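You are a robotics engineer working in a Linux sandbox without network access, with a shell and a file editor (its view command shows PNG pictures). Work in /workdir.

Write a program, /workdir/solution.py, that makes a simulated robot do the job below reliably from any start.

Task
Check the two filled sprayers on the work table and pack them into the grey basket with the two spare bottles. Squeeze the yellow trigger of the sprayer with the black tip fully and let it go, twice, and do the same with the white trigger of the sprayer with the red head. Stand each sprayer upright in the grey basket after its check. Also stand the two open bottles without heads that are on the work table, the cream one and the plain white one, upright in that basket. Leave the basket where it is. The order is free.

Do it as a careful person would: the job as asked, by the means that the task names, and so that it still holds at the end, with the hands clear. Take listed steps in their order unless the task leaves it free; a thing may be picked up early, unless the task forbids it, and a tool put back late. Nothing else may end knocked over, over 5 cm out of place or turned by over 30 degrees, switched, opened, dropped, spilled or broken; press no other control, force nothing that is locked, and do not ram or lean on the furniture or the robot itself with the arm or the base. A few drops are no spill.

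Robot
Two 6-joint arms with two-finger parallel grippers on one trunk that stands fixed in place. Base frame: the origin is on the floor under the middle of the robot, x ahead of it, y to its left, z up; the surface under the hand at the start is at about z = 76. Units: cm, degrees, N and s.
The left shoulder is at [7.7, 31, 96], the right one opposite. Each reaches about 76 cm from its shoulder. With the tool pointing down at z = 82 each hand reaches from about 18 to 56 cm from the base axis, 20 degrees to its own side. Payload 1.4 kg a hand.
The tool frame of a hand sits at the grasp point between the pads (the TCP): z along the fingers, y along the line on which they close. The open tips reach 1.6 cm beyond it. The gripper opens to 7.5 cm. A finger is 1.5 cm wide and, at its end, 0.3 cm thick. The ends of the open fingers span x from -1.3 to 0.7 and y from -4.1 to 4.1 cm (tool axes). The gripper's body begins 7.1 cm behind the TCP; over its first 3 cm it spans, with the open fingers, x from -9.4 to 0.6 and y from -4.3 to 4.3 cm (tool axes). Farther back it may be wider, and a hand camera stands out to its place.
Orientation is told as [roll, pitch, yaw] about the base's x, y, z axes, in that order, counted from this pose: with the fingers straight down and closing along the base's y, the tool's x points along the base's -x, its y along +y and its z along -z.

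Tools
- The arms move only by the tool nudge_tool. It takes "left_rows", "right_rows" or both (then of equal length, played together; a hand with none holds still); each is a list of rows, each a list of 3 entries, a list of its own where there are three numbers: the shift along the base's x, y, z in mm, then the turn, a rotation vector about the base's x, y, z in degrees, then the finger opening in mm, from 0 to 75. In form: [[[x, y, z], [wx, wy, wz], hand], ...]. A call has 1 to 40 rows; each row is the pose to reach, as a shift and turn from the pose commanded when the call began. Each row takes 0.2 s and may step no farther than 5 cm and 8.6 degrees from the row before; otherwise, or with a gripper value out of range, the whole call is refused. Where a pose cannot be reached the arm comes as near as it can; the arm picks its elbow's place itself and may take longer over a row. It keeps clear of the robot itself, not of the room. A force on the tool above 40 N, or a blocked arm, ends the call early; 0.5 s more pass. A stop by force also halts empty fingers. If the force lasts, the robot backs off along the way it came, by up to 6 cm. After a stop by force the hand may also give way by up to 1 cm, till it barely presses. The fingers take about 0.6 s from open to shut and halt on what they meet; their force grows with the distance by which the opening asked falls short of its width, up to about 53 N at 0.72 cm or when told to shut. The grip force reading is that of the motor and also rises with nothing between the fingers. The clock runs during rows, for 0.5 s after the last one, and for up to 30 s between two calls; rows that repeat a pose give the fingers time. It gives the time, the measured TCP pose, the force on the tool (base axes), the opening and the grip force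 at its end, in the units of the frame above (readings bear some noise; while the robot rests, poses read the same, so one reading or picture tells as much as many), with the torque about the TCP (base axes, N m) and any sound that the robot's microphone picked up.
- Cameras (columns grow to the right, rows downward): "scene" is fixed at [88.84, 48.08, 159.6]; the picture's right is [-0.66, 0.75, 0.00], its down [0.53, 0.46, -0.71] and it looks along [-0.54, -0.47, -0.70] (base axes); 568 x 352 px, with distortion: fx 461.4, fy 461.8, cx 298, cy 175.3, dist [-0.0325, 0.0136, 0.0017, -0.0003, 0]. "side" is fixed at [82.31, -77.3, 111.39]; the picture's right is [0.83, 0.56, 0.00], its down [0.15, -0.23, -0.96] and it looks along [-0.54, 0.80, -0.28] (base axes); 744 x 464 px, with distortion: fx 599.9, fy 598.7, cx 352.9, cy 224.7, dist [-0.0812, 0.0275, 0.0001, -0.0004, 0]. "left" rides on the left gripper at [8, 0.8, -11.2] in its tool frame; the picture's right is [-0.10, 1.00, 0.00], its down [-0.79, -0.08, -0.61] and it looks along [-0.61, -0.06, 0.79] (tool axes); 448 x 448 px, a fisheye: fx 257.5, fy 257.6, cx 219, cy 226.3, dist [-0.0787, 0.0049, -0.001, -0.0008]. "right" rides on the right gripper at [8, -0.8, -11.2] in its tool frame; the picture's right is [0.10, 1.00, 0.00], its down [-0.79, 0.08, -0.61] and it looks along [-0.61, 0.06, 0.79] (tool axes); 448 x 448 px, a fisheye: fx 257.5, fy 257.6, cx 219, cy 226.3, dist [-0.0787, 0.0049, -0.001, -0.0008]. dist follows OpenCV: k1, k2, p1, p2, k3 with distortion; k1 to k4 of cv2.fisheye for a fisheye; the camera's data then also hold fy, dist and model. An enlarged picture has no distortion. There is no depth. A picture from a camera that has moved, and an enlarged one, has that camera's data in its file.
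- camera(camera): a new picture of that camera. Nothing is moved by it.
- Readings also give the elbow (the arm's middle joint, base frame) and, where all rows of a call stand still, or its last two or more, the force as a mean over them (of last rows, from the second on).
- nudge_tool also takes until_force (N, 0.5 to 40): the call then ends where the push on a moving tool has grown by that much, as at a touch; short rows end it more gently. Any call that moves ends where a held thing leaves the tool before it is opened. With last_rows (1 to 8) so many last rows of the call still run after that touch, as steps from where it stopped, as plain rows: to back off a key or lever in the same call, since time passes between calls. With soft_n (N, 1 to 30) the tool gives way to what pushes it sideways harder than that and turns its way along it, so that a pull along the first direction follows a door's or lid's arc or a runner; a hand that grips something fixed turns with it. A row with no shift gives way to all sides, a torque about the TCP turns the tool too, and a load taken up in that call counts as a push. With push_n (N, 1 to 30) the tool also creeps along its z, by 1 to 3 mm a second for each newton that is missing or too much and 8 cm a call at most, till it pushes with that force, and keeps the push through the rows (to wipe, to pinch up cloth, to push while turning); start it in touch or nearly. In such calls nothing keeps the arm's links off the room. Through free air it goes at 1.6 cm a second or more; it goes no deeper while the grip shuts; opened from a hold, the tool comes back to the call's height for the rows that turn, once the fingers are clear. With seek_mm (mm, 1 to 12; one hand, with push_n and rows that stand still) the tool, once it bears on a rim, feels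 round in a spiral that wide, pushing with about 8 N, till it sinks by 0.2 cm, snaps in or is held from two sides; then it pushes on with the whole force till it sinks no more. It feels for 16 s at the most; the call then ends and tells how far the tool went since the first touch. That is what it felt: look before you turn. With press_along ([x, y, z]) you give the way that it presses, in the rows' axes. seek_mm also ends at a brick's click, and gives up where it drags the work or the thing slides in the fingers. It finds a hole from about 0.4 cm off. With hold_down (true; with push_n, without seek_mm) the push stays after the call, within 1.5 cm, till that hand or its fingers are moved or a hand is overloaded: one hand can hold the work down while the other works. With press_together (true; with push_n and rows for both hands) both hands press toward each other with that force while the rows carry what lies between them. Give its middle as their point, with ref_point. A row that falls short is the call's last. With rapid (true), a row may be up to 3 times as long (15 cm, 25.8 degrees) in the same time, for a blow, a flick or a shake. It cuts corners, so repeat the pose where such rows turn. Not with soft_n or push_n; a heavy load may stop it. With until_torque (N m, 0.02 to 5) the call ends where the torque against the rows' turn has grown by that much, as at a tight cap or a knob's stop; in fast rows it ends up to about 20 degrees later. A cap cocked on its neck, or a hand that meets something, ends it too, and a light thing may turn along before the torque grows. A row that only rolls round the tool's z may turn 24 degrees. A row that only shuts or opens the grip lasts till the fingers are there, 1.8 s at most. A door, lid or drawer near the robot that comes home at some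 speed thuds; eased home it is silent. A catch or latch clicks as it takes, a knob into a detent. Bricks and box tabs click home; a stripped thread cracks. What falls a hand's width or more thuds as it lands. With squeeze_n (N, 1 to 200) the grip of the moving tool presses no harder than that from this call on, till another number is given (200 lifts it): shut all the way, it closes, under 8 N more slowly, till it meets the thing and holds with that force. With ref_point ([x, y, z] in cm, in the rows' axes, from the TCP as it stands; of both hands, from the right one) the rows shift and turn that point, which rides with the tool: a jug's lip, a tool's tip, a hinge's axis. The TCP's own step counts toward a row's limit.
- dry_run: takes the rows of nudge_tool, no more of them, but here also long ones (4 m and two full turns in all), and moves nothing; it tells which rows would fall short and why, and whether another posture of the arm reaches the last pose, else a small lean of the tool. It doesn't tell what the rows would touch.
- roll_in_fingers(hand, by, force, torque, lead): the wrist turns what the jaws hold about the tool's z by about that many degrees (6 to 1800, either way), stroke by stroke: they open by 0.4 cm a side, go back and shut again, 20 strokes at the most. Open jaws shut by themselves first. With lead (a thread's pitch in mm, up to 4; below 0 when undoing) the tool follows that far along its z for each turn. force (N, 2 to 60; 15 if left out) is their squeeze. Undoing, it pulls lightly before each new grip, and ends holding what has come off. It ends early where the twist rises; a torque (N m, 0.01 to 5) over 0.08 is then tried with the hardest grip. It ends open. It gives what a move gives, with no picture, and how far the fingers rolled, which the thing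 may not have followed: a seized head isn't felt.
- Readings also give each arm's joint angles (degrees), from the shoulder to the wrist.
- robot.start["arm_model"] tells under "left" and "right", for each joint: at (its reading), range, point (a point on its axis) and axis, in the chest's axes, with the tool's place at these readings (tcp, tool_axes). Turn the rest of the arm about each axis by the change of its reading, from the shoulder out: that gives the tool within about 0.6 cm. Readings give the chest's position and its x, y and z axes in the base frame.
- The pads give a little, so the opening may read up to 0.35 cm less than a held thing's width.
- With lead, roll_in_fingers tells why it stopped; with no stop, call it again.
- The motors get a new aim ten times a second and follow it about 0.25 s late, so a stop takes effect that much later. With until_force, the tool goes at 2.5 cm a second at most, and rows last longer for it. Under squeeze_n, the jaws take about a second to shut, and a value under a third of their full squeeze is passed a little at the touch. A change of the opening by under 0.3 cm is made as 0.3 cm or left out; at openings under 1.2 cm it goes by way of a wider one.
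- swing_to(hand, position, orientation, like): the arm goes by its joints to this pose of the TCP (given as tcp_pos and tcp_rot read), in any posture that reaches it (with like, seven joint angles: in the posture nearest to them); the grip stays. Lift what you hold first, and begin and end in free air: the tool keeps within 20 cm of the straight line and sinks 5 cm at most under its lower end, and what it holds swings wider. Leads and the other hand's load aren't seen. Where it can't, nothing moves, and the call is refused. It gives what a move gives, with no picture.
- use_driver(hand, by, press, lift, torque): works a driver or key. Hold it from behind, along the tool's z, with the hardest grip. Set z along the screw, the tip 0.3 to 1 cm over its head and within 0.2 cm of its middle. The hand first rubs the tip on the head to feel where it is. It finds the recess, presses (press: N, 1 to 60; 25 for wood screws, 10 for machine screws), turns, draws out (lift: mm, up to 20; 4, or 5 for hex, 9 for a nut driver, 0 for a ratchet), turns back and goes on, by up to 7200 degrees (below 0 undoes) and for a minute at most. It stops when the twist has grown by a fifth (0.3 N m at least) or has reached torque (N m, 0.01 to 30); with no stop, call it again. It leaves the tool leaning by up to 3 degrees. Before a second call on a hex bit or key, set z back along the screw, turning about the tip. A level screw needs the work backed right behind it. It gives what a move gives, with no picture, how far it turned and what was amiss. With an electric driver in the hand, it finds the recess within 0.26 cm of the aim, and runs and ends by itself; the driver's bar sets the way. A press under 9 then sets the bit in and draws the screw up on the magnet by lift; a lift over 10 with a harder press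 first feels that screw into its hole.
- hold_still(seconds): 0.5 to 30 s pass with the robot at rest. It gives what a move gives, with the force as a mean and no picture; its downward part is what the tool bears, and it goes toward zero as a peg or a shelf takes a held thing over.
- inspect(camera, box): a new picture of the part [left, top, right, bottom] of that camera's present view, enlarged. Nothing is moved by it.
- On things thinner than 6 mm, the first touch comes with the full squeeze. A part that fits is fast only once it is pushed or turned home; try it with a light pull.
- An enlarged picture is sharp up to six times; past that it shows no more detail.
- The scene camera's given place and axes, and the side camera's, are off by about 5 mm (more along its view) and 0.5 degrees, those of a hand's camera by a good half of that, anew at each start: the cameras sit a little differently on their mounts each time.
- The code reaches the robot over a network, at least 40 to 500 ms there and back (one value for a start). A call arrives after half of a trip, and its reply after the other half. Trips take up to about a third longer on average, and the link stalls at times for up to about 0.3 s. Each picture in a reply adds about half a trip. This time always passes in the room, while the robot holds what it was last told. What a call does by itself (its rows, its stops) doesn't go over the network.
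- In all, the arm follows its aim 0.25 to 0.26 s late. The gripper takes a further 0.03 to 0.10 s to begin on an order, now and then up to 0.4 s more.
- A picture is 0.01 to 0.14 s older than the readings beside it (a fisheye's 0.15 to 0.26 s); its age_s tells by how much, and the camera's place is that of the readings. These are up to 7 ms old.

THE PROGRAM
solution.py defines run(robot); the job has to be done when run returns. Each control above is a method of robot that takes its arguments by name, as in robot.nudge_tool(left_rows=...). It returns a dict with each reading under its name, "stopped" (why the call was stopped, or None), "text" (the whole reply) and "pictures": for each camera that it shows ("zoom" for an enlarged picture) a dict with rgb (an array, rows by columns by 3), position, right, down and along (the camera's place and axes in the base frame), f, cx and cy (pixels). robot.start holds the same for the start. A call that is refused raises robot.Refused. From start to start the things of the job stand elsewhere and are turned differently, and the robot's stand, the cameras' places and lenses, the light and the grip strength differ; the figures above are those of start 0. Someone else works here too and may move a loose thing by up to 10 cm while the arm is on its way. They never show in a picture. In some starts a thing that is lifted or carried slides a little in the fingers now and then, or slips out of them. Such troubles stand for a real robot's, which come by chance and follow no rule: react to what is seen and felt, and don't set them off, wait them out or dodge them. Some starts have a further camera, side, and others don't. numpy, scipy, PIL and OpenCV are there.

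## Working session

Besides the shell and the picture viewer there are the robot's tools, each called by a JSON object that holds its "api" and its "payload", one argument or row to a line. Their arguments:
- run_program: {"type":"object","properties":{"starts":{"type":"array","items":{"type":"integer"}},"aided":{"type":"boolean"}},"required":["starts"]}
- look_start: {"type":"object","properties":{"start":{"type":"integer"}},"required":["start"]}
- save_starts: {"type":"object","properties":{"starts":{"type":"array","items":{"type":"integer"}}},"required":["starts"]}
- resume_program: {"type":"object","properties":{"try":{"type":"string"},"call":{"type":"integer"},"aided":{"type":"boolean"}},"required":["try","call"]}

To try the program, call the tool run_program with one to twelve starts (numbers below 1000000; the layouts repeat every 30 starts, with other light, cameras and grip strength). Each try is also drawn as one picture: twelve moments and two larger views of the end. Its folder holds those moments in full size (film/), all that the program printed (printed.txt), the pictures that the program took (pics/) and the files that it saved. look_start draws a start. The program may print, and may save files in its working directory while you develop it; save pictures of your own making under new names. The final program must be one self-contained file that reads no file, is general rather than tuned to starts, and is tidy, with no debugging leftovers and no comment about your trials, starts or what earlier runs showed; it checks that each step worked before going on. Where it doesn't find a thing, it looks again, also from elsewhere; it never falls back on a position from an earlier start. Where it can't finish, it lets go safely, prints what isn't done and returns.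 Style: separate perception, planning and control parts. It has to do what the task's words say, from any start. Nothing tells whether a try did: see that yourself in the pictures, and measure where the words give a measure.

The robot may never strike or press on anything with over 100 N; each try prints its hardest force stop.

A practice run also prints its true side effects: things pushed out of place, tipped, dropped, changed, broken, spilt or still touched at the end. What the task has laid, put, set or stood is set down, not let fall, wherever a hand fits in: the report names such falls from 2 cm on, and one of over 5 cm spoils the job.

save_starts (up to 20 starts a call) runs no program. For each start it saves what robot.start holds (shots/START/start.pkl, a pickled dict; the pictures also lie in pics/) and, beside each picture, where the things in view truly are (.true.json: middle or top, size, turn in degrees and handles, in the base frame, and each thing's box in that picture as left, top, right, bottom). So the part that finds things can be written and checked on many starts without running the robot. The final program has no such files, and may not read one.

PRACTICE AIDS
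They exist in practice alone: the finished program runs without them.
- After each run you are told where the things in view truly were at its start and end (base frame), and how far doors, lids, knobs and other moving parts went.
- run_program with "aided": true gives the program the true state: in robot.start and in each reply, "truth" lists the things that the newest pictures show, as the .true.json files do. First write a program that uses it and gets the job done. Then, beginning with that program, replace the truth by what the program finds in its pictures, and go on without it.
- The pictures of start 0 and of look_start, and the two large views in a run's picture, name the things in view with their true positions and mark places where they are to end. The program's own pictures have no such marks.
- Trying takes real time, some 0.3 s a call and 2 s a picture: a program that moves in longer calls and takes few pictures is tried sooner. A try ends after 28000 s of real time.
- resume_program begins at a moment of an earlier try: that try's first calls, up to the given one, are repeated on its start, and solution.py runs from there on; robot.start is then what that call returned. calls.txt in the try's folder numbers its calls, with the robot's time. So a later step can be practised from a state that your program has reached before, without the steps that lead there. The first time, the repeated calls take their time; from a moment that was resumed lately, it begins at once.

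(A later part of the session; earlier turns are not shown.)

```bash
cd /workdir && cat src/p2_perception.py src/p2b_scene.py
```

```text
# ---------------------------------------------------------------------------
# Perception: outlines of the known shapes are searched for and fitted to edges
# ---------------------------------------------------------------------------

WORK_AREA = (np.array([22.0, -54.0]), np.array([82.0, 54.0]))


def sigmoid(x):
    return 0.5 + 0.5 * np.tanh(x / 2)


def camera_pose(data):
    axes = np.column_stack([data["right"], data["down"], data["along"]])
    return pose(Rotation.from_matrix(axes).as_matrix(), data["position"])


class Camera(Frame):
    """A lens at a pose; hand is the frame that it rides on, if any."""

    def __init__(self, data, hand=None):
        super().__init__(camera_pose(data))
        self.hand = hand
        self.attach(hand)
        self.nominal = self.T.copy()
        self.focal = np.array([data["f"], data.get("fy", data["f"])])
        self.centre = np.array([data["cx"], data["cy"]])
        self.fisheye = data.get("model") == "fisheye"
        self.dist = np.r_[data.get("dist", []), np.zeros(5)][:5]
        self.wood = None

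    def to_pixels(self, local):
        x, y, z = np.moveaxis(local, -1, 0)
        k = self.dist
        if self.fisheye:
            r = np.hypot(x, y)
            angle = np.minimum(np.arctan2(r, z), 1.4)
            a2 = angle * angle
            gain = angle * (1 + a2 * (k[0] + a2 * (k[1] + a2 * (k[2] + a2 * k[3])))) / (r + 1e-9)
            u, v = x * gain, y * gain
        else:
            depth = np.maximum(z, 0.6 * np.hypot(x, y) + 1e-9)
            x, y = x / depth, y / depth
            r2 = x * x + y * y
            gain = 1 + r2 * (k[0] + r2 * (k[1] + r2 * k[4]))
            u = x * gain + 2 * k[2] * x * y + k[3] * (r2 + 2 * x * x)
            v = y * gain + k[2] * (r2 + 2 * y * y) + 2 * k[3] * x * y
        return np.stack([u, v], -1) * self.focal + self.centre

    def project(self, points):
        return self.to_pixels(transform(inverse(self.world()), points))

    def position(self):
        return self.world()[:3, 3]


class Picture:
    """One picture, as colour features and as maps of how much each pixel looks like each tone."""

    def __init__(self, camera, rgb):
        self.camera = camera
        self.rgb = rgb  # DEV
        self.size = np.array(rgb.shape[1::-1])
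        smooth = np.moveaxis(cv2.GaussianBlur(rgb.astype(np.float32), (0, 0), 0.8), -1, 0)
        r, g, b = np.log(smooth + 8)
        light = (r + g + b) / 3
        self.features = np.dstack([0.5 * light, r - b, 1.2 * (r - g)])
        r, g, b = np.log(smooth + 3)
        rows, columns = np.indices(rgb.shape[:2])
        self.blind = np.zeros(rgb.shape[:2], bool)
        if camera.fisheye:
            radius = np.hypot(columns - camera.centre[0], rows - camera.centre[1])
            self.blind = radius > 0.88 * camera.focal[0]
        self.blind[:3] = self.blind[-3:] = self.blind[:, :3] = self.blind[:, -3:] = True
        if camera.wood is None:
            camera.wood = self._table_colour(r - g, g - b)
        redness, yellowness = r - g - camera.wood[0], g - b - camera.wood[1]
        red = sigmoid((redness - 0.42) / 0.08)
        yellow = sigmoid((yellowness - 3 * redness - 0.55) / 0.12) * sigmoid((yellowness + 0.1) / 0.1)
        plain = sigmoid((-0.36 - redness - yellowness) / 0.07) * (1 - red)
        dark = sigmoid((np.percentile(light, 80) - 1.25 - light) / 0.12)
        in_shade = 0.65 * dark if camera.fisheye else 0.0
        self.tones = np.stack([plain * (1 - dark), *np.maximum([plain, red, yellow], in_shade),
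                               dark * (1 - red)])
        self.sketches = {}

    def _table_colour(self, redness, yellowness):
        grid = np.mgrid[36:80:0.5, -36:50:0.5, TABLE_Z:TABLE_Z + 1].reshape(3, -1).T
        at = self.index(self.camera.project(grid))
        colours = np.c_[redness[at], yellowness[at]][~self.blind[at]]
        warmth = colours.sum(1)
        return np.median(colours[warmth > 0.7 * np.percentile(warmth, 90)], axis=0)

    def index(self, pixels):
        at = np.clip(pixels + 0.5, 0, self.size - 1).astype(np.intp)
        return at[..., 1], at[..., 0]

    def sketch(self, owner, pieces=(), balls=()):
        """Note how far away owner is at each pixel that it covers."""
        eye = self.camera.position()
        shapes = []
        for piece in pieces:
            outline = cv2.convexHull(np.round(self.camera.project(piece)).astype(np.int32))
            shapes.append((np.linalg.norm(piece.mean(0) - eye), outline, piece.mean(0)))
        for *centre, radius in balls:
            distance = np.linalg.norm(centre - eye)
            size = int(self.camera.focal[0] * (radius + 0.7) / max(distance, radius + 1))
            u, v = np.round(self.camera.project(centre)).astype(int)
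            circle = cv2.ellipse2Poly((int(u), int(v)), (size, size), 0, 0, 360, 30)
            shapes.append((distance - radius, circle, centre))
        depth = np.full(self.blind.shape, np.inf, np.float32)
        ahead = self.camera.world()[:3, 2]
        for distance, outline, centre in sorted(shapes, key=lambda shape: -shape[0]):
            if unit(centre - eye) @ ahead > 0.3:
                cv2.fillConvexPoly(depth, outline, float(distance))
        self.sketches[owner] = cv2.erode(depth, np.ones((5, 5)))

    def free_depth(self, thing):
        """Up to what distance the view of thing is free, at each pixel."""
        depth = np.where(self.blind, 0, np.inf).astype(np.float32)
        for owner, other in self.sketches.items():
            if owner is not thing:
                depth = np.minimum(depth, other)
        return depth


class Outline:
    """Points along the outline of a shape as seen from one camera, with outward normals."""

    def __init__(self, parts, T, camera, spacing):
        eye = camera.position()
        clouds = [transform(T, part.points) for part in parts]
        ahead = unit(np.vstack(clouds).mean(0) - eye)
        across = unit(np.cross(ahead, [0.3, 0.2, 1.0]))
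        axes = np.array([across, np.cross(ahead, across), ahead])

        def flatten(points):
            local = (points - eye) @ axes.T
            return local[:, :2] / np.maximum(local[:, 2:], 0.5)

        loops = [cloud[cv2.convexHull(np.float32(1000 * flatten(cloud)), returnPoints=False)[:, 0]]
                 for cloud in clouds]
        points, tangents, owner = [], [], []
        for k, loop in enumerate(loops):
            sides = np.roll(loop, -1, 0) - loop
            seen_length = np.linalg.norm(np.cross(sides, unit(loop - eye)), axis=1) + 1e-9
            along = np.r_[0, np.cumsum(seen_length)]
            marks = np.arange(spacing / 2, along[-1], spacing)
            i = np.searchsorted(along, marks) - 1
            points.append(loop[i] + sides[i] * ((marks - along[i]) / seen_length[i])[:, None])
            tangents.append(sides[i])
            owner.append(np.full(len(i), k))
        points, tangents, owner = np.vstack(points), np.vstack(tangents), np.concatenate(owner)
        layers = np.array([part.layer for part in parts])[owner]
        flat, keep = flatten(points), np.ones(len(points), bool)
        for k, loop in enumerate(loops):
            corners = flatten(loop)
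            sides = np.roll(corners, -1, 0) - corners
            outward = unit(np.c_[sides[:, 1], -sides[:, 0]])
            beyond = (flat @ outward.T - (corners * outward).sum(1)).max(1)
            keep &= (beyond > 1 / camera.focal[0]) | (owner == k) | (layers > parts[k].layer)
        self.points = points[keep]
        self.normals = unit(np.cross(tangents[keep], self.points - eye))
        self.tones = np.array([part.tone for part in parts])[owner[keep]]
        self.weights = np.array([part.weight for part in parts])[owner[keep]]


def evidence(picture, outline, free, placements, slack):
    """Compare the picture with the outline at many placements (maps into camera axes).

    Returns, for each, the support found and the share of the outline that is in view.
    """
    camera = picture.camera
    distance = np.linalg.norm(outline.points - camera.position(), axis=1)
    step = outline.normals * np.maximum(slack, 1.6 * distance / camera.focal[0])[:, None]
    turns, shifts = np.swapaxes(placements[:, :3, :3], 1, 2), placements[:, None, :3, 3]
    local = (outline.points - step) @ turns + shifts
    inner = picture.index(camera.to_pixels(local))
    outer = picture.index(camera.to_pixels((outline.points + step) @ turns + shifts))
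    reach = np.linalg.norm(local, axis=-1) - 2.0
    seen = ((free[inner] > reach) & (free[outer] > reach)) * outline.weights
    like_inner = picture.tones[(outline.tones,) + inner]
    like_outer = picture.tones[(outline.tones,) + outer]
    contrast = np.linalg.norm(picture.features[inner] - picture.features[outer], axis=-1)
    stands_out = np.maximum(1 - like_outer, 0.7 * np.clip((contrast - 0.03) / 0.1, 0, 1))
    support = like_inner * stands_out - 0.6 * (1 - like_inner)
    total = max(outline.weights.sum(), 1e-6)
    return (support * seen).sum(-1) / total, seen.sum(-1) / total


def match(pictures, thing, parts=None, T=None, slack=0.25):
    """How well thing fits at its pose (at most 1), and how many whole outlines that rests on."""
    support = seen = 0.0
    for picture in pictures:
        camera = picture.camera
        outline = Outline(parts or thing.parts, thing.world() if T is None else T, camera, 0.5)
        found = evidence(picture, outline, picture.free_depth(thing),
                         inverse(camera.world())[None], slack)
        support, seen = support + found[0][0], seen + found[1][0]
    return support / max(seen, 0.05), seen


def scan(pictures, thing, parts, poses, slack, spacing):
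    """The support that all pictures give to each of many poses that differ by a shift."""
    total = np.zeros(len(poses))
    keys = np.c_[np.floor(poses[:, :2, 3] / 8), np.round(poses[:, :2, :3].reshape(-1, 6), 3)]
    _, tile_of = np.unique(keys + 0.0, axis=0, return_inverse=True)
    for picture in pictures:
        free, to_camera = picture.free_depth(thing), inverse(picture.camera.world())
        for tile in range(tile_of.max() + 1):
            members = np.flatnonzero(tile_of.ravel() == tile)
            middle = pose(poses[members[0], :3, :3], poses[members, :3, 3].mean(0))
            outline = Outline(parts, middle, picture.camera, spacing)
            placements = to_camera @ poses[members] @ inverse(middle)
            total[members] += evidence(picture, outline, free, placements, slack)[0]
    return total


def table_poses(rests, low, high, step):
    """Each of the poses rests, moved to each point of a grid between the corners low and high."""
    xs, ys = (np.arange(low[k], high[k] + step / 2, step) for k in (0, 1))
    spots = np.stack(np.meshgrid(xs, ys), -1).reshape(-1, 2)
    poses = np.repeat(rests, len(spots), axis=0)
    poses[:, :2, 3] = np.tile(spots, (len(rests), 1))
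    return poses


def poses_near(rests, reach, step):
    return table_poses(rests, rests[0, :2, 3] - reach, rests[0, :2, 3] + reach, step)


def peaks(poses, scores, count, apart):
    best = []
    for i in np.argsort(-scores):
        if all(np.linalg.norm(poses[i, :3, 3] - T[:3, 3]) > apart for T in best):
            best.append(poses[i])
            if len(best) == count:
                break
    return best


def possible_poses(thing, reach):
    """Where to search: within reach of a thing that is found, else anywhere.

    A bottle that has gone missing may also have fallen over.
    """
    if isinstance(thing, Basket):
        rests = turned(on_table(*thing.position()[:2]), np.arange(0, 180, 7.5))
        return (poses_near(rests, reach, 1.5) if thing.found else
                table_poses(rests, WORK_AREA[0] + [6, 30], WORK_AREA[1] - [8, 30], 1.5))
    if thing.found:
        return poses_near(thing.T[None], reach, 1.0)
    poses = table_poses([on_table(0, 0)], *WORK_AREA, 1.0)
    if thing.seen_before:
        fallen = turned(on_table(*thing.position()[:2]) @ ON_SIDE, range(0, 360, 12))
        poses = np.concatenate([poses, poses_near(fallen, 24, 1.5)])
    return poses


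def search_basket(pictures, basket, poses):
    """The basket's likeliest pose near one of poses."""
    rim = basket.parts[1:2]
    poses = np.concatenate([poses_near(turned(T, range(-6, 7, 2)), 1.5, 0.5) for T in
                            peaks(poses, scan(pictures, basket, rim, poses, 0.9, 2.5), 3, 3.0)])
    return poses[scan(pictures, basket, basket.parts, poses, 0.35, 1.2).argmax()]


def search_bottle(pictures, bottle, poses, others):
    """The bottle's likeliest pose near one of poses that is clear of the others, or None."""
    round_parts = bottle.parts[:3]
    for other in others:
        poses = poses[other.distance(poses[:, :3, 3] + 6.5 * poses[:, :3, 2]) > 3.2]
    if not len(poses):
        return None
    candidates = []
    for T in peaks(poses, scan(pictures, bottle, round_parts, poses, 0.6, 1.2), 5, 4.0):
        near = poses_near(turned(T, [0] if upright(T) else range(-9, 10, 3)), 1.25, 0.25)
        T = near[scan(pictures, bottle, round_parts, near, 0.25, 0.7).argmax()]
        if bottle.has_head:
            near = poses_near(turned(T, range(0, 360, 10), T[:3, 2]), 0.3, 0.3)
            heads = scan(pictures, bottle, bottle.parts[2:], near, 0.3, 0.5)
            T = near[heads.argmax()]
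        fit, seen = match(pictures, bottle, T=T)
        candidates.append((fit * seen + (heads.max() if bottle.has_head else 0), T))
    return max(candidates, key=lambda candidate: candidate[0])[1]


def find_edges(picture, points, normals, tones, reach):
    """Along each normal, the offset in pixels to the likeliest edge, its weight, and
    how the offset depends on the point's position."""
    camera = picture.camera
    pixels = camera.project(points)
    slopes = np.stack([(camera.project(points + 0.01 * axis) - pixels) / 0.01
                       for axis in np.eye(3)], -1)
    tangents = np.cross(normals, points - camera.position())
    along = unit(np.einsum("nij,nj->ni", slopes, tangents))
    outward = np.c_[along[:, 1], -along[:, 0]]
    outward *= np.sign(np.einsum("ni,nij,nj->n", outward, slopes, normals))[:, None]
    steps = np.arange(-reach - 2, reach + 3)
    line = pixels[:, None] + outward[:, None] * steps[None, :, None]
    profile = sum(cv2.remap(picture.features, np.float32(line + side * along[:, None]), None,
                            cv2.INTER_LINEAR) for side in (-1.2, 0, 1.2)) / 3
    strength = np.linalg.norm(profile[:, 2:] - profile[:, :-2], axis=-1)
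    before, here, after = strength[:, :-2], strength[:, 1:-1], strength[:, 2:]
    like = picture.tones[(tones[:, None],) + picture.index(line)]
    plausible = 0.15 + like[:, :-4] * (1.3 - 0.6 * like[:, 4:])
    score = (np.minimum(here, 0.2 + 0.1 * here) * (here >= before) * (here >= after) * plausible
             * np.exp(-0.5 * (steps[2:-2] / (0.7 * reach)) ** 2))
    best = (np.arange(len(points)), score.argmax(1))
    bend = np.minimum(before[best] - 2 * here[best] + after[best], -1e-6)
< truncated lines 310-330 >
...for k, frame in enumerate(frames):
                sign = (frame in thing.chain()) - (frame in camera.chain())
                if sign:
                    T = frame.world()
                    lever = np.cross(points - transform(T, frame.pivot), slopes)
                    block[:, 6 * k:6 * k + 6] = sign * np.c_[slopes @ T[:3, :3], lever @ T[:3, :3]]
            rows.append(block @ sigma)
            offsets.append(offset)
            weights.append(weight)
        if not rows:
            return
        J, offsets, weights = np.vstack(rows), np.concatenate(offsets), np.concatenate(weights)
        step = np.zeros(len(sigma))
        for scale in np.array([1.0, 0.6, 0.4, 0.3, 0.3]) * reach:
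            weighted = J.T * (weights / (1 + ((offsets - J @ step) / scale) ** 2))
            step = np.linalg.solve(weighted @ J + np.eye(len(sigma)), weighted @ offsets - moved)
        moved += step
        for frame, change in zip(frames, (sigma @ step).reshape(-1, 6)):
            frame.T = frame.T @ nudges(change[None], frame.pivot)[0]


def fit_outlines(pictures, things, spreads, reaches, expected=None):
    """Fit the outlines of things to all pictures at once."""
    free = {(picture, thing): picture.free_depth(thing) for picture in pictures for thing in things}

    def measure(reach):
        for (picture, thing), depth in free.items():
            camera = picture.camera
            distance = np.linalg.norm(thing.position() + 10 * UP - camera.position())
            outline = Outline(thing.parts, thing.world(), camera,
                              max(0.25, 4 * distance / camera.focal[0]))
            at = picture.index(camera.project(outline.points))
            seen = depth[at] > np.linalg.norm(outline.points - camera.position(), axis=1) - 2.0
            if seen.sum() > 5:
                points = outline.points[seen]
                offsets, weights, slopes = find_edges(picture, points, outline.normals[seen],
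                                                      outline.tones[seen], reach)
                yield thing, camera, points, offsets, weights * outline.weights[seen] / 3, slopes

    adjust(measure, spreads, reaches, expected)


def fit_camera_mount(picture, width):
    """Correct where a hand's camera sits on its hand, from the outline of the open fingers."""
    camera = picture.camera
    side = np.repeat(np.arange(9), [4, 6, 6, 3, 1, 6, 5, 4, 4])
    share = np.concatenate([(np.arange(n) + 0.5) / n for n in np.bincount(side)])[:, None]

    def measure(reach):
        for sign in (1, -1):
            corners = transform(camera.hand.world(),
                                (FINGER_OUTLINE + [0, width / 2, 0]) * [1, sign, 1])
            tangents = corners[side + 1] - corners[side]
            points = corners[side] + tangents * share
            normals = sign * unit(np.cross(tangents, points - camera.position()))
            offsets, weights, slopes = find_edges(picture, points, normals,
                                                  np.full(len(side), DARK), reach)
            yield camera.hand, camera, points, offsets, 2 * weights, slopes

    adjust(measure, {camera: spread(0.3, 0.25)}, (14, 10, 7, 5, 3, 2, 2))


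def aim_hand(picture, things, limit):
    """Turn the hand's frame about its camera, by up to limit degrees, to bring things into line."""
    camera = picture.camera
    pans = np.radians(np.arange(-limit, limit + 0.1, 1.0))
    rolls = np.radians(np.arange(-limit, limit + 0.1, limit / 3))
    turns = np.tile(np.eye(4), (len(pans) ** 2 * len(rolls), 1, 1))
    turns[:, :3, :3] = turn(list(itertools.product(pans, pans, rolls)))
    placements = turns @ inverse(camera.world())
    total = sum(evidence(picture, Outline(thing.parts[:3], thing.world(), camera, 1.5),
                         picture.free_depth(thing), placements, 0.8)[0]
                * (2 if isinstance(thing, Basket) else 1) for thing in things)
    camera.hand.T = camera.hand.T @ camera.T @ inverse(turns[total.argmax()]) @ inverse(camera.T)


def shake(frame, sigma, pictures, things, rng=np.random.default_rng(0)):
    """Try many poses of frame, up to a few sigma off, and go on from the one that fits best."""
    steps, centre = rng.normal(size=(900, 6)), np.zeros(6)
    start = frame.world()
    views = [(picture, thing, picture.free_depth(thing),
              Outline(thing.parts, thing.world(), picture.camera, 0.12 * thing.radius))
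             for picture in pictures for thing in things
             if (frame in thing.chain()) != (frame in picture.camera.chain())]
    views = [view for view in views
             if evidence(view[0], view[3], view[2], inverse(view[0].camera.world())[None], 0.3)[1] > 0.15]
    for size in (1.2, 0.7, 0.4, 0.2):
        tries = np.vstack([centre, centre + size * steps])
        moves = start @ nudges(tries @ sigma.T, frame.pivot) @ inverse(start)
        scores = -0.008 * (tries ** 2).sum(1)
        for picture, thing, free, outline in views:
            placements = inverse(picture.camera.world()) @ (moves if frame in thing.chain() else inverse(moves))
            distance = np.linalg.norm(thing.position() + 10 * UP - picture.camera.position())
            scores += evidence(picture, outline, free, placements, 0.4 * size)[0] * min(1, 25 / distance)
        centre = tries[np.argsort(-scores)[:5]].mean(0)
    frame.T = frame.T @ nudges(centre[None] @ sigma.T, frame.pivot)[0]


def quality(pictures, thing):
    """How well the pictures bear out a thing's pose, head and all, and how much of it they see."""
    fit, seen = match(pictures, thing, slack=0.35)
    if thing.has_head:
        head_fit, head_seen = match(pictures, thing, thing.parts[2:], slack=0.3)
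        if head_seen > 0.3:
            fit = min(fit, head_fit + 0.1)
    return fit, seen


def agreement(picture, things):
    """How well a picture bears out all the things in it."""
    fits, seen = np.array([match([picture], thing) for thing in things]).reshape(-1, 2).T
    return fits @ seen / max(seen.sum(), 0.6)


def trigger_angle(picture, sprayer):
    angles = np.arange(-4, TRIGGER_TRAVEL + 5, 2)
    fits = [match([picture], sprayer, trigger_parts(sprayer.trim, angle), slack=0.15) for angle in angles]
    return angles[np.argmax([fit * seen for fit, seen in fits])]


class Scene:
    """What is known about the things, the hands and the cameras."""

    def __init__(self, start):
        self.basket = Basket()
        self.sprayers = [Sprayer("sprayer with the red head", RED, GREY, RED),
                         Sprayer("sprayer with the black tip", GREY, YELLOW, DARK)]
        self.spares = [Bottle("first open bottle"), Bottle("second open bottle")]
        self.bottles = self.sprayers + self.spares
        self.things = [self.basket] + self.bottles
        self.arms = {name: Arm(name) for name in HANDS}
        self.note(start)
        self.cameras = {name: Camera(data, self.arms[name].hand if name in HANDS else None)
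                        for name, data in start["pictures"].items()}
        for name, arm in self.arms.items():
            fit_camera_mount(Picture(self.cameras[name], start["pictures"][name]["rgb"]), arm.width)
            self.cameras[name].wood = None

    def note(self, reply):
        for name, arm in self.arms.items():
            axes = Rotation.from_euler("xyz", reply[name + "_tcp_rot"], degrees=True).as_matrix()
            arm.move_to(pose(axes @ TOOL_DOWN, reply[name + "_tcp_pos"]))
            arm.width = reply[name + "_grip_width"]

    def known(self):
        return [thing for thing in self.things if thing.found]

    def layout(self):
        """The poses of the things that rest on the table."""
        return {thing: thing.T for thing in self.known() if thing.parent is None}

    def other(self, arm):
        return next(other for other in self.arms.values() if other is not arm)

    def packed(self):
        return [bottle for bottle in self.bottles if self.basket.found and bottle in self.layout()
                and upright(bottle.T) and self.basket.holds(bottle.position())]

    def develop(self, shots):
        """Pictures from what the cameras returned, by camera name."""
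        for name, arm in self.arms.items():
            if name in shots:
                arm.move_to(camera_pose(shots[name]) @ inverse(self.cameras[name].nominal))
        pictures = [Picture(self.cameras[name], data["rgb"]) for name, data in shots.items()]
        self.sketch(pictures)
        return pictures

    def sketch(self, pictures):
        for picture in pictures:
            picture.sketches = {}
            for arm in self.arms.values():
                if picture.camera.hand is arm.hand:
                    picture.sketch(arm, [transform(arm.tool(), piece)
                                         for piece in gripper_pieces(arm.width)])
                else:
                    picture.sketch(arm, balls=arm.balls())
            for thing in self.known():
                picture.sketch(thing, [transform(thing.world(), piece) for piece in thing.pieces()])

    def detect(self, pictures, thing, least=0.4, reach=None):
        """Search for thing, and adopt the best pose if it fits at least that well."""
        poses = possible_poses(thing, reach)
        if thing is self.basket:
            T = search_basket(pictures, thing, poses)
        else:
            # A missing sprayer may have been taken for an open bottle.
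            doubtful = self.spares if thing.has_head and not thing.found else []
            T = search_bottle(pictures, thing, poses,
                              [other for other in self.known() if other not in [thing] + doubtful])
        if T is None:
            return False
        before, thing.T = thing.T, T
        fit_outlines(pictures, [thing], {thing: thing.leeway(0.5, 5)}, (4, 3))
        fit, seen = quality(pictures, thing)
        print("   detect", thing.name, np.round(thing.position(), 1), round(fit, 2), round(seen, 2), "" if upright(thing.T) else "LYING")  # DEV
        if fit < least or seen < 0.35:
            thing.T = before
            return False
        thing.found = thing.seen_before = True
        self.drop_doubles()
        self.sketch(pictures)
        return True

    def drop_doubles(self):
        """An open bottle that seems to be where a sprayer is has to be searched for again."""
        for spare, sprayer in itertools.product(self.spares, self.sprayers):
            if sprayer.found and np.linalg.norm(spare.position() - sprayer.position()) < 5.0:
                spare.found = False

    def review(self, pictures, gone_below):
        """Search anew for resting things that don't look as expected. True if one was moved."""
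        moved = False
        for thing in self.layout():
            fit, seen = quality(pictures, thing)
            print(f" {fit:.2f}/{seen:.1f}", end="")  # DEV
            if seen > 0.3 and fit < 0.55:
                least = max(0.4, fit + (0.1 if seen > 1.2 else 0.25))
                if self.detect(pictures, thing, least, 13 if fit < 0.3 else 3):
                    moved = True
                elif fit < gone_below and seen > 0.8:
                    thing.found = False
        print()  # DEV
        return moved

    def hand_views(self, pictures):
        return [(arm, picture) for arm in self.arms.values() for picture in pictures
                if picture.camera.hand is arm.hand]

    def learn(self, pictures):
        for arm, picture in self.hand_views(pictures):
            print(f"   agree {arm.name[0]} {agreement(picture, self.layout()):.2f} step", np.round(arm.hand.step_from(arm.errors(arm.reading.T[None])[0]) * [1, 1, 1, 57, 57, 57], 1))  # DEV
            if agreement(picture, self.layout()) > 0.4:
                arm.learn()
            arm.move_to(arm.reading.T)

    def survey(self, pictures):
        """Find what is missing, and bring all cameras into line with each other."""
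        fixed = [picture for picture in pictures if picture.camera.hand is None]
        self.drop_doubles()
        self.review(fixed, 0.35)
        expected = {camera: camera.nominal for camera in self.cameras.values() if camera.hand is None}
        expected.update({arm.hand: arm.hand.T for arm in self.arms.values()})
        for views in (fixed, pictures):
            for thing in 2 * self.things:
                # The cameras disagree until they have been aligned on a first find.
                if not thing.found and self.detect(views if self.known() else views[:1], thing):
                    self.align(views, (12, 8, 5, 3), expected)
            for arm, picture in self.hand_views(pictures):
                if self.known() and agreement(picture, self.known()) < 0.45:
                    aim_hand(picture, self.known(), 9)
            self.align(pictures, (12, 8, 5, 3), expected)
            self.review(pictures, 0.35)
        self.align(pictures, (5, 3, 2, 2), expected)
        self.learn(pictures)
        if "driver" in globals().get("DEV", ()): dev_draw(DEV["driver"], pictures)  # DEV

    def align(self, pictures, reaches, expected):
        spreads = {thing: thing.leeway(1.0, 8) for thing in self.layout()}
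        spreads.update({picture.camera: spread(0.4, 0.4) for picture in pictures
                        if picture.camera.hand is None})
        spreads.update({arm.hand: arm.doubt() for arm, _ in self.hand_views(pictures)})
        self.sketch(pictures)
        fit_outlines(pictures, self.known(), spreads, reaches, expected)
        self.sketch(pictures)

    def refine(self, pictures, touched):
        """Fit the hands, what they hold and the resting things to new pictures."""
        loose = {arm.load: spread((0.5, 0.15, 0.7), (2, 5, 3)) for arm in self.arms.values() if arm.load}
        for arm, _ in self.hand_views(pictures):
            arm.move_to(arm.reading.T)
            loose[arm.hand] = arm.doubt()
        expected = {frame: frame.T for frame in loose}
        for frame, sigma in loose.items():
            shake(frame, sigma, pictures, self.known())
            self.sketch(pictures)
        for thing in self.layout():
            shift = 0.7 if thing is touched else 0.15
            if len(pictures) > 1:
                loose[thing] = thing.leeway(shift, 3 if thing.has_head or not upright(thing.T) else 0.5)
            elif np.linalg.norm((thing.position() - pictures[0].camera.position())[:2]) < 22:
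                loose[thing] = thing.leeway(shift, 0.3)
        fit_outlines(pictures, self.known(), loose, (9, 6, 4, 3, 3), expected)
        self.sketch(pictures)

    def update(self, pictures, touched=None):
        """Take in new pictures. With the fixed cameras, things that were moved are found again."""
        fixed = [picture for picture in pictures if picture.camera.hand is None]
        self.review(fixed, 0.1)
        self.refine(pictures, touched)
        if fixed and self.review(pictures, 0.1):
            self.refine(pictures, touched)
        self.learn(pictures)
```

```bash
cd /workdir && cat src/p1b_arm.py src/p3_planning.py
```

```text
# Balls (x, y, z, radius) that enclose the gripper in tool axes; a finger's y counts from its pad.
FINGER_BALLS = np.array([[0.1, 0.2, 0.9, 0.8], [-0.7, 0.3, -0.7, 1.3], [-1.4, 0.5, -3.2, 2.0],
                         [-4.8, 0.5, -4.2, 1.8], [-8.0, 0.5, -4.9, 1.6]])
GRIPPER_BALLS = np.array([[x, y, -8.0, 2.8] for x in (-1.5, -4.4, -7.3) for y in (-2.3, 2.3)]
                         + [[-4.4, 0, z, 3.4] for z in (-12.0, -15.5, -19.0)]
                         + [[1.0, 0, -12.5, 1.6], [4.5, 0, -12.5, 1.6], [8.5, 0, -12.0, 2.6]])
WRIST_IN_TOOL = np.array([-4.4, 0.0, -16.6])
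UPPER_ARM, FOREARM, WRIST_LINK = 26.4, 25.22, 7.4
FOREARM_CRANK = 13.76
JOINT_LIMITS = np.array([[-120, 120], [-88, 118], [2, 175], [-88, 88], [-88, 88], [-118, 118]])
FULL_WIDTH = 7.5
# The usual error of each joint, then of the place and the turn of the arm's base.
USUAL_OFFSETS = np.r_[np.radians([0.4, 0.5, 0.4, 2.6, 1.8, 2.1]), [0.8] * 3, np.radians([0.4] * 3)]
HAND_PLAY = spread(0.2, 0.5)


def carried(poses, balls):
    """The balls as they lie at each of many poses."""
    centres = balls[:, :3] @ np.swapaxes(poses[:, :3, :3], 1, 2) + poses[:, None, :3, 3]
    return np.concatenate([centres, np.tile(balls[:, 3:], (len(poses), 1, 1))], -1)


class Arm:
    """An arm: the tool's pose as read, the hand where it truly is, and what it holds.

    The hand's error is put down to offsets of the joints and of the arm's base,
    which are learnt from what the hand's camera sees.
    """

    def __init__(self, name):
        self.name = name
        self.side = 1 if name == "left" else -1
        self.base = np.array([6.0, 30.0 * self.side, 96.0])
        self.reading = Frame(np.eye(4))
        self.hand = Frame(np.eye(4), self.reading)
        self.width = FULL_WIDTH
        self.load = None
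        self.sightings = []
        self.offsets, self.covariance = np.zeros(12), np.eye(12)
        self.remainder = np.zeros(6)

    def tool(self):
        return self.hand.world()

    def move_to(self, reading):
        self.reading.T, self.hand.T = reading, self.errors(reading[None])[0]

    def readings_for(self, tools):
        return tools @ inverse(self.errors(tools @ inverse(self.hand.T)))

    def effects(self, readings):
        """The hand's shift and turn (tool axes) for each offset of its usual size."""
        _, points, axes = self.skeleton(readings)
        R = readings[:, :3, :3]
        joints = np.dstack([np.cross(axes, readings[:, None, :3, 3] - points) @ R, axes @ R])
        base = np.hstack([np.dstack([R, 0 * R]),
                          np.dstack([np.cross(np.eye(3), readings[:, None, :3, 3] - self.base) @ R, R])])
        return np.hstack([joints, base]) * USUAL_OFFSETS[:, None]

    def errors(self, readings):
        steps = self.offsets @ self.effects(readings)
        if self.sightings:
            nearness = np.exp(-(separation(readings, self.sightings[-1][0]) / 25) ** 2)
            steps += nearness[:, None] * self.remainder
        return nudges(steps, np.zeros(3))

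    def doubt(self):
        """How far the hand may be from where it is thought to be."""
        effects = self.effects(self.reading.T[None])[0]
        return np.linalg.cholesky(effects.T @ self.covariance @ effects + (1.5 * HAND_PLAY) ** 2)

    def learn(self):
        """Take the hand's present error as seen."""
        self.sightings = [seen for seen in self.sightings if separation(seen[0], self.reading.T) > 8]
        self.sightings.append((self.reading.T, self.hand.step_from(np.eye(4))))
        readings, errors = map(np.array, zip(*self.sightings))
        effects = self.effects(readings)
        weighted = np.hstack(effects @ inverse(HAND_PLAY))
        self.covariance = inverse(weighted @ weighted.T + np.eye(12))
        self.offsets = self.covariance @ weighted @ (errors @ inverse(HAND_PLAY)).ravel()
        self.remainder = errors[-1] - self.offsets @ effects[-1]

    def take(self, bottle):
        bottle.pivot = transform(inverse(bottle.T), self.tool()[:3, 3])
        bottle.attach(self.hand)
        self.load = bottle

    def leave(self, height):
        """Note that the load now stands upright on a surface at that height."""
        bottle, self.load = self.load, None
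        T = bottle.world()
        bottle.T = on_table(*T[:2, 3], heading_of(T), height)
        bottle.parent, bottle.pivot = None, np.zeros(3)

    def bearing(self, position):
        return np.degrees(np.arctan2(position[1] - self.base[1], position[0] - self.base[0]))

    def skeleton(self, readings):
        """For many poses: the room left to the limits (cm), and a point and axis for each joint."""
        x, y, z = np.moveaxis(readings[:, :3, :3], 2, 0)
        wrist = readings[:, :3, :3] @ WRIST_IN_TOOL + readings[:, :3, 3]
        out = unit((wrist - self.base) * [1, 1, 0])
        across = np.cross(UP, out)
        pitch = np.arctan2((z * out).sum(1), -z[:, 2])
        link = np.sin(pitch)[:, None] * out - np.cos(pitch)[:, None] * UP
        shoulder, knuckle = self.base + 2.0 * out, wrist - WRIST_LINK * link
        span = np.linalg.norm(knuckle - shoulder, axis=1)
        bend = np.arccos(np.clip((span ** 2 - UPPER_ARM ** 2 - FOREARM ** 2)
                                 / (2 * UPPER_ARM * FOREARM), -1, 1))
        lean = (np.arctan2(((knuckle - shoulder) * out).sum(1), (knuckle - shoulder)[:, 2])
                - np.arctan2(FOREARM * np.sin(bend), UPPER_ARM + FOREARM * np.cos(bend)))
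        joints = np.degrees([np.arctan2(out[:, 1], out[:, 0]), lean, bend,
                             np.pi - pitch - lean - bend, np.arcsin((z * across).sum(1)),
                             np.arctan2(-(x * across).sum(1), (y * across).sum(1))]).T
        joints += [0, 0, FOREARM_CRANK, -FOREARM_CRANK, 0, 0]
        play = np.minimum(joints - JOINT_LIMITS[:, 0], JOINT_LIMITS[:, 1] - joints).min(1)
        elbow = shoulder + UPPER_ARM * (np.sin(lean)[:, None] * out + np.cos(lean)[:, None] * UP)
        return (np.minimum(play / 3, UPPER_ARM + FOREARM - span),
                np.stack([shoulder - 2.0 * out, shoulder, elbow, knuckle, wrist, wrist], 1),
                np.stack([0 * out + UP, across, across, across, np.cross(link, across), z], 1))

    def postures(self, tools, sag=0.0):
        """For many true tool poses: the room left to the limits and the links' balls.

        sag is how much higher the arm has to be sent to hold such a pose.
        """
        room, points, axes = self.skeleton(raised(self.readings_for(tools), sag))
        _, shoulder, elbow, knuckle, wrist, _ = np.moveaxis(points - sag * UP, 1, 0)
        centres = ([shoulder + (elbow - shoulder) * k / 4 for k in range(4)]
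                   + [elbow + (knuckle - elbow) * k / 4 for k in range(5)] + [wrist + 4.0 * axes[:, 4]])
        return room, np.dstack([np.stack(centres, 1), np.full((len(tools), len(centres)), 4.2)])

    def gripper_balls(self, tools, width):
        finger = FINGER_BALLS + [0, width / 2, 0, 0]
        return carried(tools, np.vstack([finger, finger * [1, -1, 1, 1], GRIPPER_BALLS]))

    def balls(self):
        tool = self.tool()[None]
        return np.vstack([self.postures(tool)[1][0], self.gripper_balls(tool, self.width)[0]])


# ---------------------------------------------------------------------------
# Planning: grips, places in the basket, and paths that keep clear
# ---------------------------------------------------------------------------

ROOMY = 2.0        # clearance beyond which more is no better
TIGHT = 0.3        # the least clearance that is accepted
STANDOFF = 5.0     # how far the hand keeps back along its fingers before and after a grip
HOVER = 2.2        # how high a bottle is lifted to move it over the table
SWING_UP = 12.0    # how high a lying bottle is lifted to swing it upright
OVER_RIM = 11.3    # how high a bottle is lifted to go into the basket
# Spots in the basket's frame: spread over its floor, and crowded to one end.
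PATTERNS = np.array([[[-8.9, -4.8], [-3.0, 4.8], [3.0, -4.8], [8.9, 4.8]],
                     [[-8.9, -4.8], [-4.6, 4.8], [1.7, -4.8], [6.0, 4.8]]])
SWINGS = np.arange(-90, 91, 15)
HEAD_BASE = 16.75  # where the flat sides of a sprayer's head begin
FINGER_CORNER = np.array([0.7, 0.0, 1.6])

BODY_BALLS = np.array([[2.8 * np.cos(a), 2.8 * np.sin(a), 1.3, 1.4] for a in np.arange(8) * np.pi / 4]
                      + [[0, 0, 5.6, 4.7]])
NECK_BALLS = np.array([[0, 0, 11.0, 2.1], [0, 0, 14.2, 1.8]])
HEAD_BALLS = np.array([[-2.4, 0, 18.0, 1.6], [0.6, 0, 18.2, 2.0], [4.0, 0, 19.7, 1.7],
                       [4.2, 0, 14.8, 1.7]])

Transfer = collections.namedtuple("Transfer", "score arm bottle grip start target")


def backed(tools, distance=STANDOFF):
    return tools @ pose(position=(0, 0, -distance))


def upper_balls(bottle):
    return np.vstack([NECK_BALLS, HEAD_BALLS]) if bottle.has_head else NECK_BALLS


def load_balls(bottle, T):
    """The balls of a bottle that has the pose T in the tool's frame."""
    return carried(T[None], np.vstack([BODY_BALLS, upper_balls(bottle)]))[0]


def gaps(balls, others):
    """The least gap between each set of balls and the other balls."""
    apart = np.linalg.norm(balls[:, :, None, :3] - others[..., None, :, :3], axis=-1)
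    return (apart - balls[:, :, None, 3] - others[..., None, :, 3]).min((1, 2))


class Space:
    """The room that one arm has among things at given poses."""

    def __init__(self, scene, arm, layout, without=None):
        self.arm = arm
        self.layout = {thing: T for thing, T in layout.items() if thing is not without}
        other = scene.other(arm)
        self.other_arm = other.gripper_balls(rest_pose(other)[None], FULL_WIDTH)[0, 10::3] + [0, 0, 0, 3]

    def margins(self, tools, load=None):
        """The room at each tool pose; load gives, for each, the balls of what is carried."""
        room, links = self.arm.postures(tools, 0.5 if load is None else 1.5)
        result = np.minimum(room, 5.0)
        some = room > -0.5
        if not some.any():
            return result
        hand = self.arm.gripper_balls(tools[some], FULL_WIDTH if load is None else 3.5)
        x, y, z, r = np.moveaxis(hand, -1, 0)
        floor = TABLE_Z + np.clip(np.abs(y) - 46, 0, 8)
        limits = [(z - r - floor).min(1), gaps(hand[:, -1:], links[some, :4])]
        if load is not None:
            hand = np.concatenate([hand, load[some]], 1)
        x, y, z, r = np.moveaxis(hand, -1, 0)
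        mount = np.hypot(np.hypot(x - self.arm.base[0], np.abs(y) - abs(self.arm.base[1])),
                         np.maximum(z - 98, 0)) - 7.0
        limits.append((np.minimum(mount, np.maximum(x - 11, z - 92)) - r).min(1))
        balls = np.concatenate([hand, links[some, 5:]], 1)
        limits.append(gaps(balls[:, 10::2], self.other_arm) - 2.0)
        clear = np.full(balls.shape[:2], np.inf)
        for thing, T in self.layout.items():
            middle = transform(T, 10 * UP)
            near = ((np.linalg.norm(balls[..., :2] - middle[:2], axis=-1) < thing.radius + 12)
                    & (balls[..., 2] < TABLE_Z + 31))
            clear[near] = np.minimum(clear[near], thing.distance(balls[near][:, :3], T) - balls[near][:, 3])
        result[some] = np.min(limits + [clear.min(1), result[some]], axis=0)
        return result

    def floor_room(self, spots):
        """The gap that the body of a bottle standing at each of spots leaves to the things."""
        *centre, radius = BODY_BALLS[-1]
        return np.min([thing.distance(spots + centre, T) - radius for thing, T in self.layout.items()]
                      + [np.full(len(spots), np.inf)], axis=0)


def rest_pose(arm):
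    """Out of the other arm's way, with the hand's camera looking over the table."""
    return pose(tool_axes(32, -8 * arm.side), (27.0, 29.0 * arm.side, 111.0))


def viewpoints(arm):
    """High tool poses from which the hand's camera sees other parts of the table."""
    return [pose(tool_axes(pitch, heading * arm.side), (x, y * arm.side, 109.0))
            for x, y, pitch, heading in ((38, 12, 35, -25), (46, 32, 40, 0), (30, 42, 20, 20))]


def route(space, start, goal, load=None, rng=np.random.default_rng(0)):
    """Tool poses whose straight joins lead from start to goal and keep clear, or None.

    load gives the balls of what is carried, in tool axes.
    """
    def margins(tools):
        return space.margins(tools, None if load is None else carried(tools, load))

    ends = margins(np.array([start, goal])) - 0.3

    def crowding(A, B, steps):
        """How much each straight way falls short of the room wanted; infinite if it is barred."""
        tools = between(A, B, np.linspace(0, 1, steps)).reshape(-1, 4, 4)
        possible = np.minimum(ends[0] + 0.12 * separation(tools, start),
                              ends[1] + 0.12 * separation(tools, goal))
        room = margins(tools)
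        lack = np.maximum(np.minimum(possible, 3.0) - room, 0)
        return np.where(room < np.minimum(possible, 0.5), np.inf, lack ** 2).reshape(-1, steps).mean(1)

    def cheapest(poses, first, second, steps):
        A, B = poses[first], poses[second]
        costs = np.full((len(poses), len(poses)), np.inf)
        costs[first, second] = 2.0 + (separation(A, B) + 0.1) * (1 + 4 * crowding(A, B, steps))
        previous = dijkstra(costs, directed=False, indices=0, return_predecessors=True)[1]
        chain = [len(poses) - 1]
        while chain[-1] > 0:
            chain.append(previous[chain[-1]])
        return poses[chain[::-1]] if chain[-1] == 0 else None

    if crowding(start[None], goal[None], 50)[0] < 0.01:
        return [goal]
    for count in (250, 500, 750, 1000):
        vias = detours(start, goal, load is None, rng, 4 * count)
        poses = np.concatenate([[start], vias[margins(vias) > 0.8][:count], [goal]])
        linked = np.argsort(np.argsort(separation(poses[:, None], poses), axis=1), axis=1) <= 9
        linked[0] = linked[-1] = True
        path = cheapest(poses, *np.nonzero(np.triu(linked | linked.T, 1)), 8)
        if path is not None:
            path = cheapest(path, *np.triu_indices(len(path), 1), 50)
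        if path is not None:
            return path[1:]
    return None


def cut_short(path, distance):
    """The poses of path after its first, without the given distance at its end."""
    path = list(path)
    while len(path) > 1:
        length = separation(path[-2], path[-1])
        if length > distance:
            return path[1:-1] + [between(path[-1][None], path[-2][None], np.array([distance / length]))[0, 0]]
        distance -= length
        path.pop()
    return []


def detours(start, goal, may_lean, rng, count):
    """Random poses around the way from start to goal; a carried bottle stays upright in them."""
    places, vias = (between(start[None], goal[None], np.clip(rng.uniform(-0.3, 1.3, count), 0, 1))[0]
                    for _ in range(2))
    size = rng.uniform(0.1, 1, (count, 1))
    vias[:, :3, 3] = places[:, :3, 3] + rng.uniform([-16, -16, -8], [16, 16, 20], (count, 3)) * size
    if not may_lean:
        vias[:, 2, 3] = np.maximum(vias[:, 2, 3], min(start[2, 3], goal[2, 3]))
    turns = turn(rng.uniform(-1.2, 1.2, (count, 1)) * size * UP)
    if may_lean:
        turns = turns @ turn(rng.uniform(-0.6, 0.6, (count, 1)) * size * vias[:, :3, 1])
    vias[:, :3, :3] = turns @ vias[:, :3, :3]
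    return vias


def grips_for(bottle):
    """Tool poses in the bottle's frame, and what speaks against each.

    An open bottle is taken by its neck, a sprayer by the flat sides of its head.
    """
    if bottle.has_head:
        ways = [(pitch, heading, (along, 0, HEAD_BASE - tool_axes(pitch, 0)[2] @ FINGER_CORNER), against)
                for pitch in range(5, 76, 5) for heading, along, against in ((0, 0.8, 0.0), (180, 1.5, 0.15))]
    else:
        ways = [(pitch, 0, (0, 0, height), against) for pitch in range(15, 66, 10)
                for height, against in ((12.8, 0.0), (14.2, 0.3))]
    return (np.array([pose(tool_axes(pitch, heading), at) for pitch, heading, at, _ in ways]),
            np.array([against + 0.004 * abs(pitch - 40) for pitch, _, _, against in ways]))


def stances(arm, spot, grips):
    """Poses of a bottle at spot that swing each grip to either side of straight out."""
    headings = np.radians(arm.bearing(spot) + SWINGS) - np.arctan2(-grips[:, 0, 1], grips[:, 1, 1])[:, None]
    poses = np.tile(pose(position=spot), headings.shape + (1, 1))
    poses[..., :3, :3] = turn(headings.reshape(-1, 1) * UP).reshape(headings.shape + (3, 3))
    return poses


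def strain(arm, tools):
    """What speaks against tool poses: a wrist turned aside and an arm stretched out."""
    out = (tools[..., :3, 3] - arm.base) * [1, 1, 0]
    ahead = np.cross(tools[..., :3, 1], UP)
    aside = np.arccos(np.clip((unit(out) * unit(ahead)).sum(-1), -1, 1))
    return 0.25 * aside + 0.01 * np.maximum(np.linalg.norm(out, axis=-1) - 40, 0)


def grip_margins(space, bottle, poses, grips, lift):
    """The room for taking up or setting down a bottle at each of poses (grips by stances)."""
    tools = (poses @ grips[:, None]).reshape(-1, 4, 4)
    load = carried(poses.reshape(-1, 4, 4), upper_balls(bottle))
    result = np.full(len(tools), ROOMY)
    for height in (lift, None, 0.0, lift / 2):
        some = result > 0
        if some.any():
            result[some] = np.minimum(result[some], (
                space.margins(backed(tools[some])) if height is None else
                space.margins(raised(tools[some], height), load[some] + [0, 0, height, 0]) if height else
                np.minimum(space.margins(tools[some]), space.margins(tools[some], load[some]))))
    return (result - strain(space.arm, tools) * (result > 0) * result / ROOMY).reshape(poses.shape[:2])


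def best_stances(space, bottle, spot, grips, lift):
    """For each grip, the score and the pose of the best way to stand the bottle at spot."""
    poses = stances(space.arm, spot, grips)
    scores = grip_margins(space, bottle, poses, grips, lift)
    return scores.max(1), poses[np.arange(len(grips)), scores.argmax(1)]


def pick_options(space, bottle, T, grips):
    """For each grip, the score and the bottle's pose; an open bottle is alike all round."""
    if not bottle.has_head:
        return best_stances(space, bottle, T[:3, 3], grips, HOVER)
    poses = np.tile(T, (len(grips), 1, 1))
    return grip_margins(space, bottle, poses[:, None], grips, HOVER)[:, 0], poses


def squeeze_grips():
    """Tool poses in a sprayer's frame with one fingertip on the trigger and one behind the collar."""
    grips = []
    for pitch, heading in itertools.product((72, 68, 64), (90, -90)):
        R = tool_axes(pitch, heading)
        square = pose(R, [1.5, 0.2 * np.sign(heading), 15.1] - R @ [-0.4, 0, 1.6])
        grips.append(pose(turn(UP * np.radians(4) * np.sign(heading))) @ square)
    return np.array(grips)


def squeeze_options(space, poses):
    """The score of each squeeze grip at each pose of the sprayer."""
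    tools = (poses[:, None] @ squeeze_grips()).reshape(-1, 4, 4)
    margins = np.minimum(space.margins(tools), space.margins(backed(tools, 3.0)) + 0.5)
    scores = np.minimum(margins, ROOMY) - 1.5 * strain(space.arm, tools)
    return scores.reshape(len(poses), -1) - np.repeat([0.0, 0.2, 0.5], 2)


def plan_squeeze(scene, sprayer):
    """The score, arm and grip of the best way to squeeze a sprayer where it stands."""
    options = []
    for arm in scene.arms.values():
        scores = squeeze_options(Space(scene, arm, scene.layout(), sprayer), sprayer.T[None])[0]
        options.append((scores.max(), arm, squeeze_grips()[scores.argmax()]))
    return max(options, key=lambda option: option[0])


def plan_turn(scene, sprayer, wanted):
    """A transfer that stands a sprayer nearby, turned so that wanted(space, poses) scores well."""
    grips, against = grips_for(sprayer)
    best = None
    for arm in scene.arms.values():
        space = Space(scene, arm, scene.layout(), sprayer)
        picks = pick_options(space, sprayer, sprayer.T, grips)[0]
        if picks.max() < TIGHT:
            continue
        targets = np.array([shifted(sprayer.T, (ahead, 0, 0)) @ pose(turn(UP * angle))
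                            for ahead in (0, 3, 6) for angle in np.radians(range(-105, 106, 15))])
        spots = targets[:, :3, 3]
        free = np.where(spots[:, 0] > spots[0, 0], space.floor_room(spots) - 1, ROOMY)
        uses = np.minimum(wanted(space, targets), free)
        places = grip_margins(space, sprayer, np.tile(targets, (len(grips), 1, 1, 1)), grips, HOVER)
        scores = (np.minimum(np.minimum(places, picks[:, None]), uses) - against[:, None]
                  - 0.01 * separation(targets, sprayer.T))
        g, t = np.unravel_index(scores.argmax(), scores.shape)
        if best is None or scores[g, t] > best.score:
            best = Transfer(scores[g, t], arm, sprayer, grips[g], sprayer.T, targets[t])
    return best


def plan_standing(space, bottle, point, grip):
    """The score and pose of the best way to stand a bottle at point or further in from the edges."""
    spots = np.array([[point[0] + ahead, point[1] - np.copysign(inward, point[1]), TABLE_Z]
                      for ahead in range(0, 17, 4) for inward in range(0, 13, 4)])
    options = []
    for spot, free in zip(spots, space.floor_room(spots)):
        scores, targets = best_stances(space, bottle, spot, grip[None], HOVER)
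        options.append((min(scores[0], free) - 0.02 * np.linalg.norm(spot - spots[0]), targets[0]))
    return max(options, key=lambda option: option[0])


def plan_raise(scene, bottle):
    """The best transfer that takes a lying bottle from above, by its neck, and stands it close by."""
    down = -bottle.T[2, :3]
    options = []
    for arm, pitch in itertools.product(scene.arms.values(), (70, 76, 82, 88)):
        grip = pose(tool_axes(pitch, np.degrees(np.arctan2(down[1], down[0]))), (0, 0, 11.8))
        space = Space(scene, arm, scene.layout(), bottle)
        hand = arm.gripper_balls(grip[None], FULL_WIDTH)[0]
        beside_head = (bottle.local_distance(hand[:, :3]) - hand[:, 3]).min() + 1.0
        pick = grip_margins(space, bottle, bottle.T[None, None], grip[None], SWING_UP)[0, 0]
        place, target = plan_standing(space, bottle, transform(bottle.T, 4 * UP), grip)
        options.append(Transfer(min(beside_head, pick, place), arm, bottle, grip, bottle.T, target))
    return max(options, key=lambda option: option.score)


def arrangements(scene):
    """Sets of spots in the basket for the bottles still to come, around those that are in it.

    Each set comes with the least gap that it leaves between bottles; the widest is first.
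    """
    basket = scene.basket
    taken = [transform(inverse(basket.T), bottle.position())[:2] for bottle in scene.packed()]
    far_end = np.copysign(1, basket.T[0, 0])
    ways = []
    for pattern, mirror in itertools.product(PATTERNS, (1, -1)):
        spots = pattern * [far_end, mirror]
        for place in taken:
            spots = np.delete(spots, np.linalg.norm(spots - place, axis=1).argmin(), axis=0)
        for _ in range(40):
            apart = spots[:, None] - np.vstack([spots] + taken)
            distances = np.linalg.norm(apart, axis=-1)
            spots = spots + 0.3 * (unit(apart) * np.maximum(10.5 - distances, 0)[..., None]).sum(1)
            spots += 0.6 * (np.clip(spots, PATTERNS[0, 0], PATTERNS[0, -1]) - spots)
        ways.append((distances[distances > 0].min() - BOTTLE_WIDTH,
                     transform(basket.T, np.c_[spots, np.full(len(spots), BASKET_FLOOR[2])])))
    return sorted(ways, key=lambda way: -way[0])


def packing_options(scene, layout, bottle, spots):
    """The best transfer of a bottle to each of spots. A sprayer may have to be turned first."""
    grips, against = grips_for(bottle)
    best = [None] * len(spots)
    for arm in scene.arms.values():
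        if np.linalg.norm((layout[bottle][:3, 3] - arm.base)[:2]) > 72:
            continue
        space = Space(scene, arm, layout, bottle)
        picks, starts = pick_options(space, bottle, layout[bottle], grips)
        if picks.max() < 0:
            continue
        turned = (picks < 0.7) & bottle.has_head & (grips[:, 0, 2] > 0)
        picks = np.where(turned, ROOMY, picks)
        usable = np.flatnonzero(picks > 0)
        for k, spot in enumerate(spots):
            places, targets = best_stances(space, bottle, spot, grips[usable], OVER_RIM)
            scores = np.minimum(picks[usable], places) - against[usable]
            i = np.argmax(np.where(turned[usable], scores / 2.5, scores))
            g = usable[i]
            option = Transfer(scores[i], arm, bottle, grips[g], None if turned[g] else starts[g], targets[i])
            if places[i] > TIGHT and (best[k] is None or merit([option]) > merit([best[k]])):
                best[k] = option
    return best


def merit(transfers):
    """How good a series of transfers is; its tightest step counts most, and turning a sprayer costs."""
    scores = [transfer.score for transfer in transfers]
    turns = sum(transfer.start is None for transfer in transfers)
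    return min(scores) + 0.2 * (np.mean(scores) - ROOMY) - 0.6 * turns


def plan_packing(scene, bottles, breadth=5):
    """Transfers for as many of bottles as can be, in the order that leaves the most room."""
    def promise(plan):
        done, _, free = plan
        return merit(done) - 0.05 * max((np.linalg.norm(spot[:2] - [6, 0]) for spot in free), default=0)

    best, best_rank = [], (0, 0.0)
    for gap, spots in arrangements(scene):
        if best_rank >= (len(bottles), gap):
            break
        plans = [([], scene.layout(), list(spots))]
        for _ in bottles:
            longer = [(done + [transfer], {**layout, bottle: transfer.target}, free[:k] + free[k + 1:])
                      for done, layout, free in plans for bottle in bottles
                      if all(transfer.bottle is not bottle for transfer in done)
                      for k, transfer in enumerate(packing_options(scene, layout, bottle, free)) if transfer]
            plans = sorted(longer, key=promise, reverse=True)[:breadth] or plans
        for done, _, _ in plans:
            if done and (len(done), merit(done) - max(1.6 - gap, 0)) > best_rank:
                best, best_rank = done, (len(done), merit(done) - max(1.6 - gap, 0))
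    return best


def plan_place(scene, arm, planned):
    """The pose in the basket for the arm's load as it now hangs, near the planned one if it can be."""
    space = Space(scene, arm, scene.layout())
    options = []
    for gap, spots in arrangements(scene):
        for spot in spots:
            scores, targets = best_stances(space, arm.load, spot, inverse(arm.load.T)[None], OVER_RIM)
            if min(scores[0], gap) > 0:
                options.append((min(scores[0], gap) - np.linalg.norm(spot - planned[:3, 3]), targets[0]))
    return max(options, key=lambda option: option[0])[1] if options else None
```

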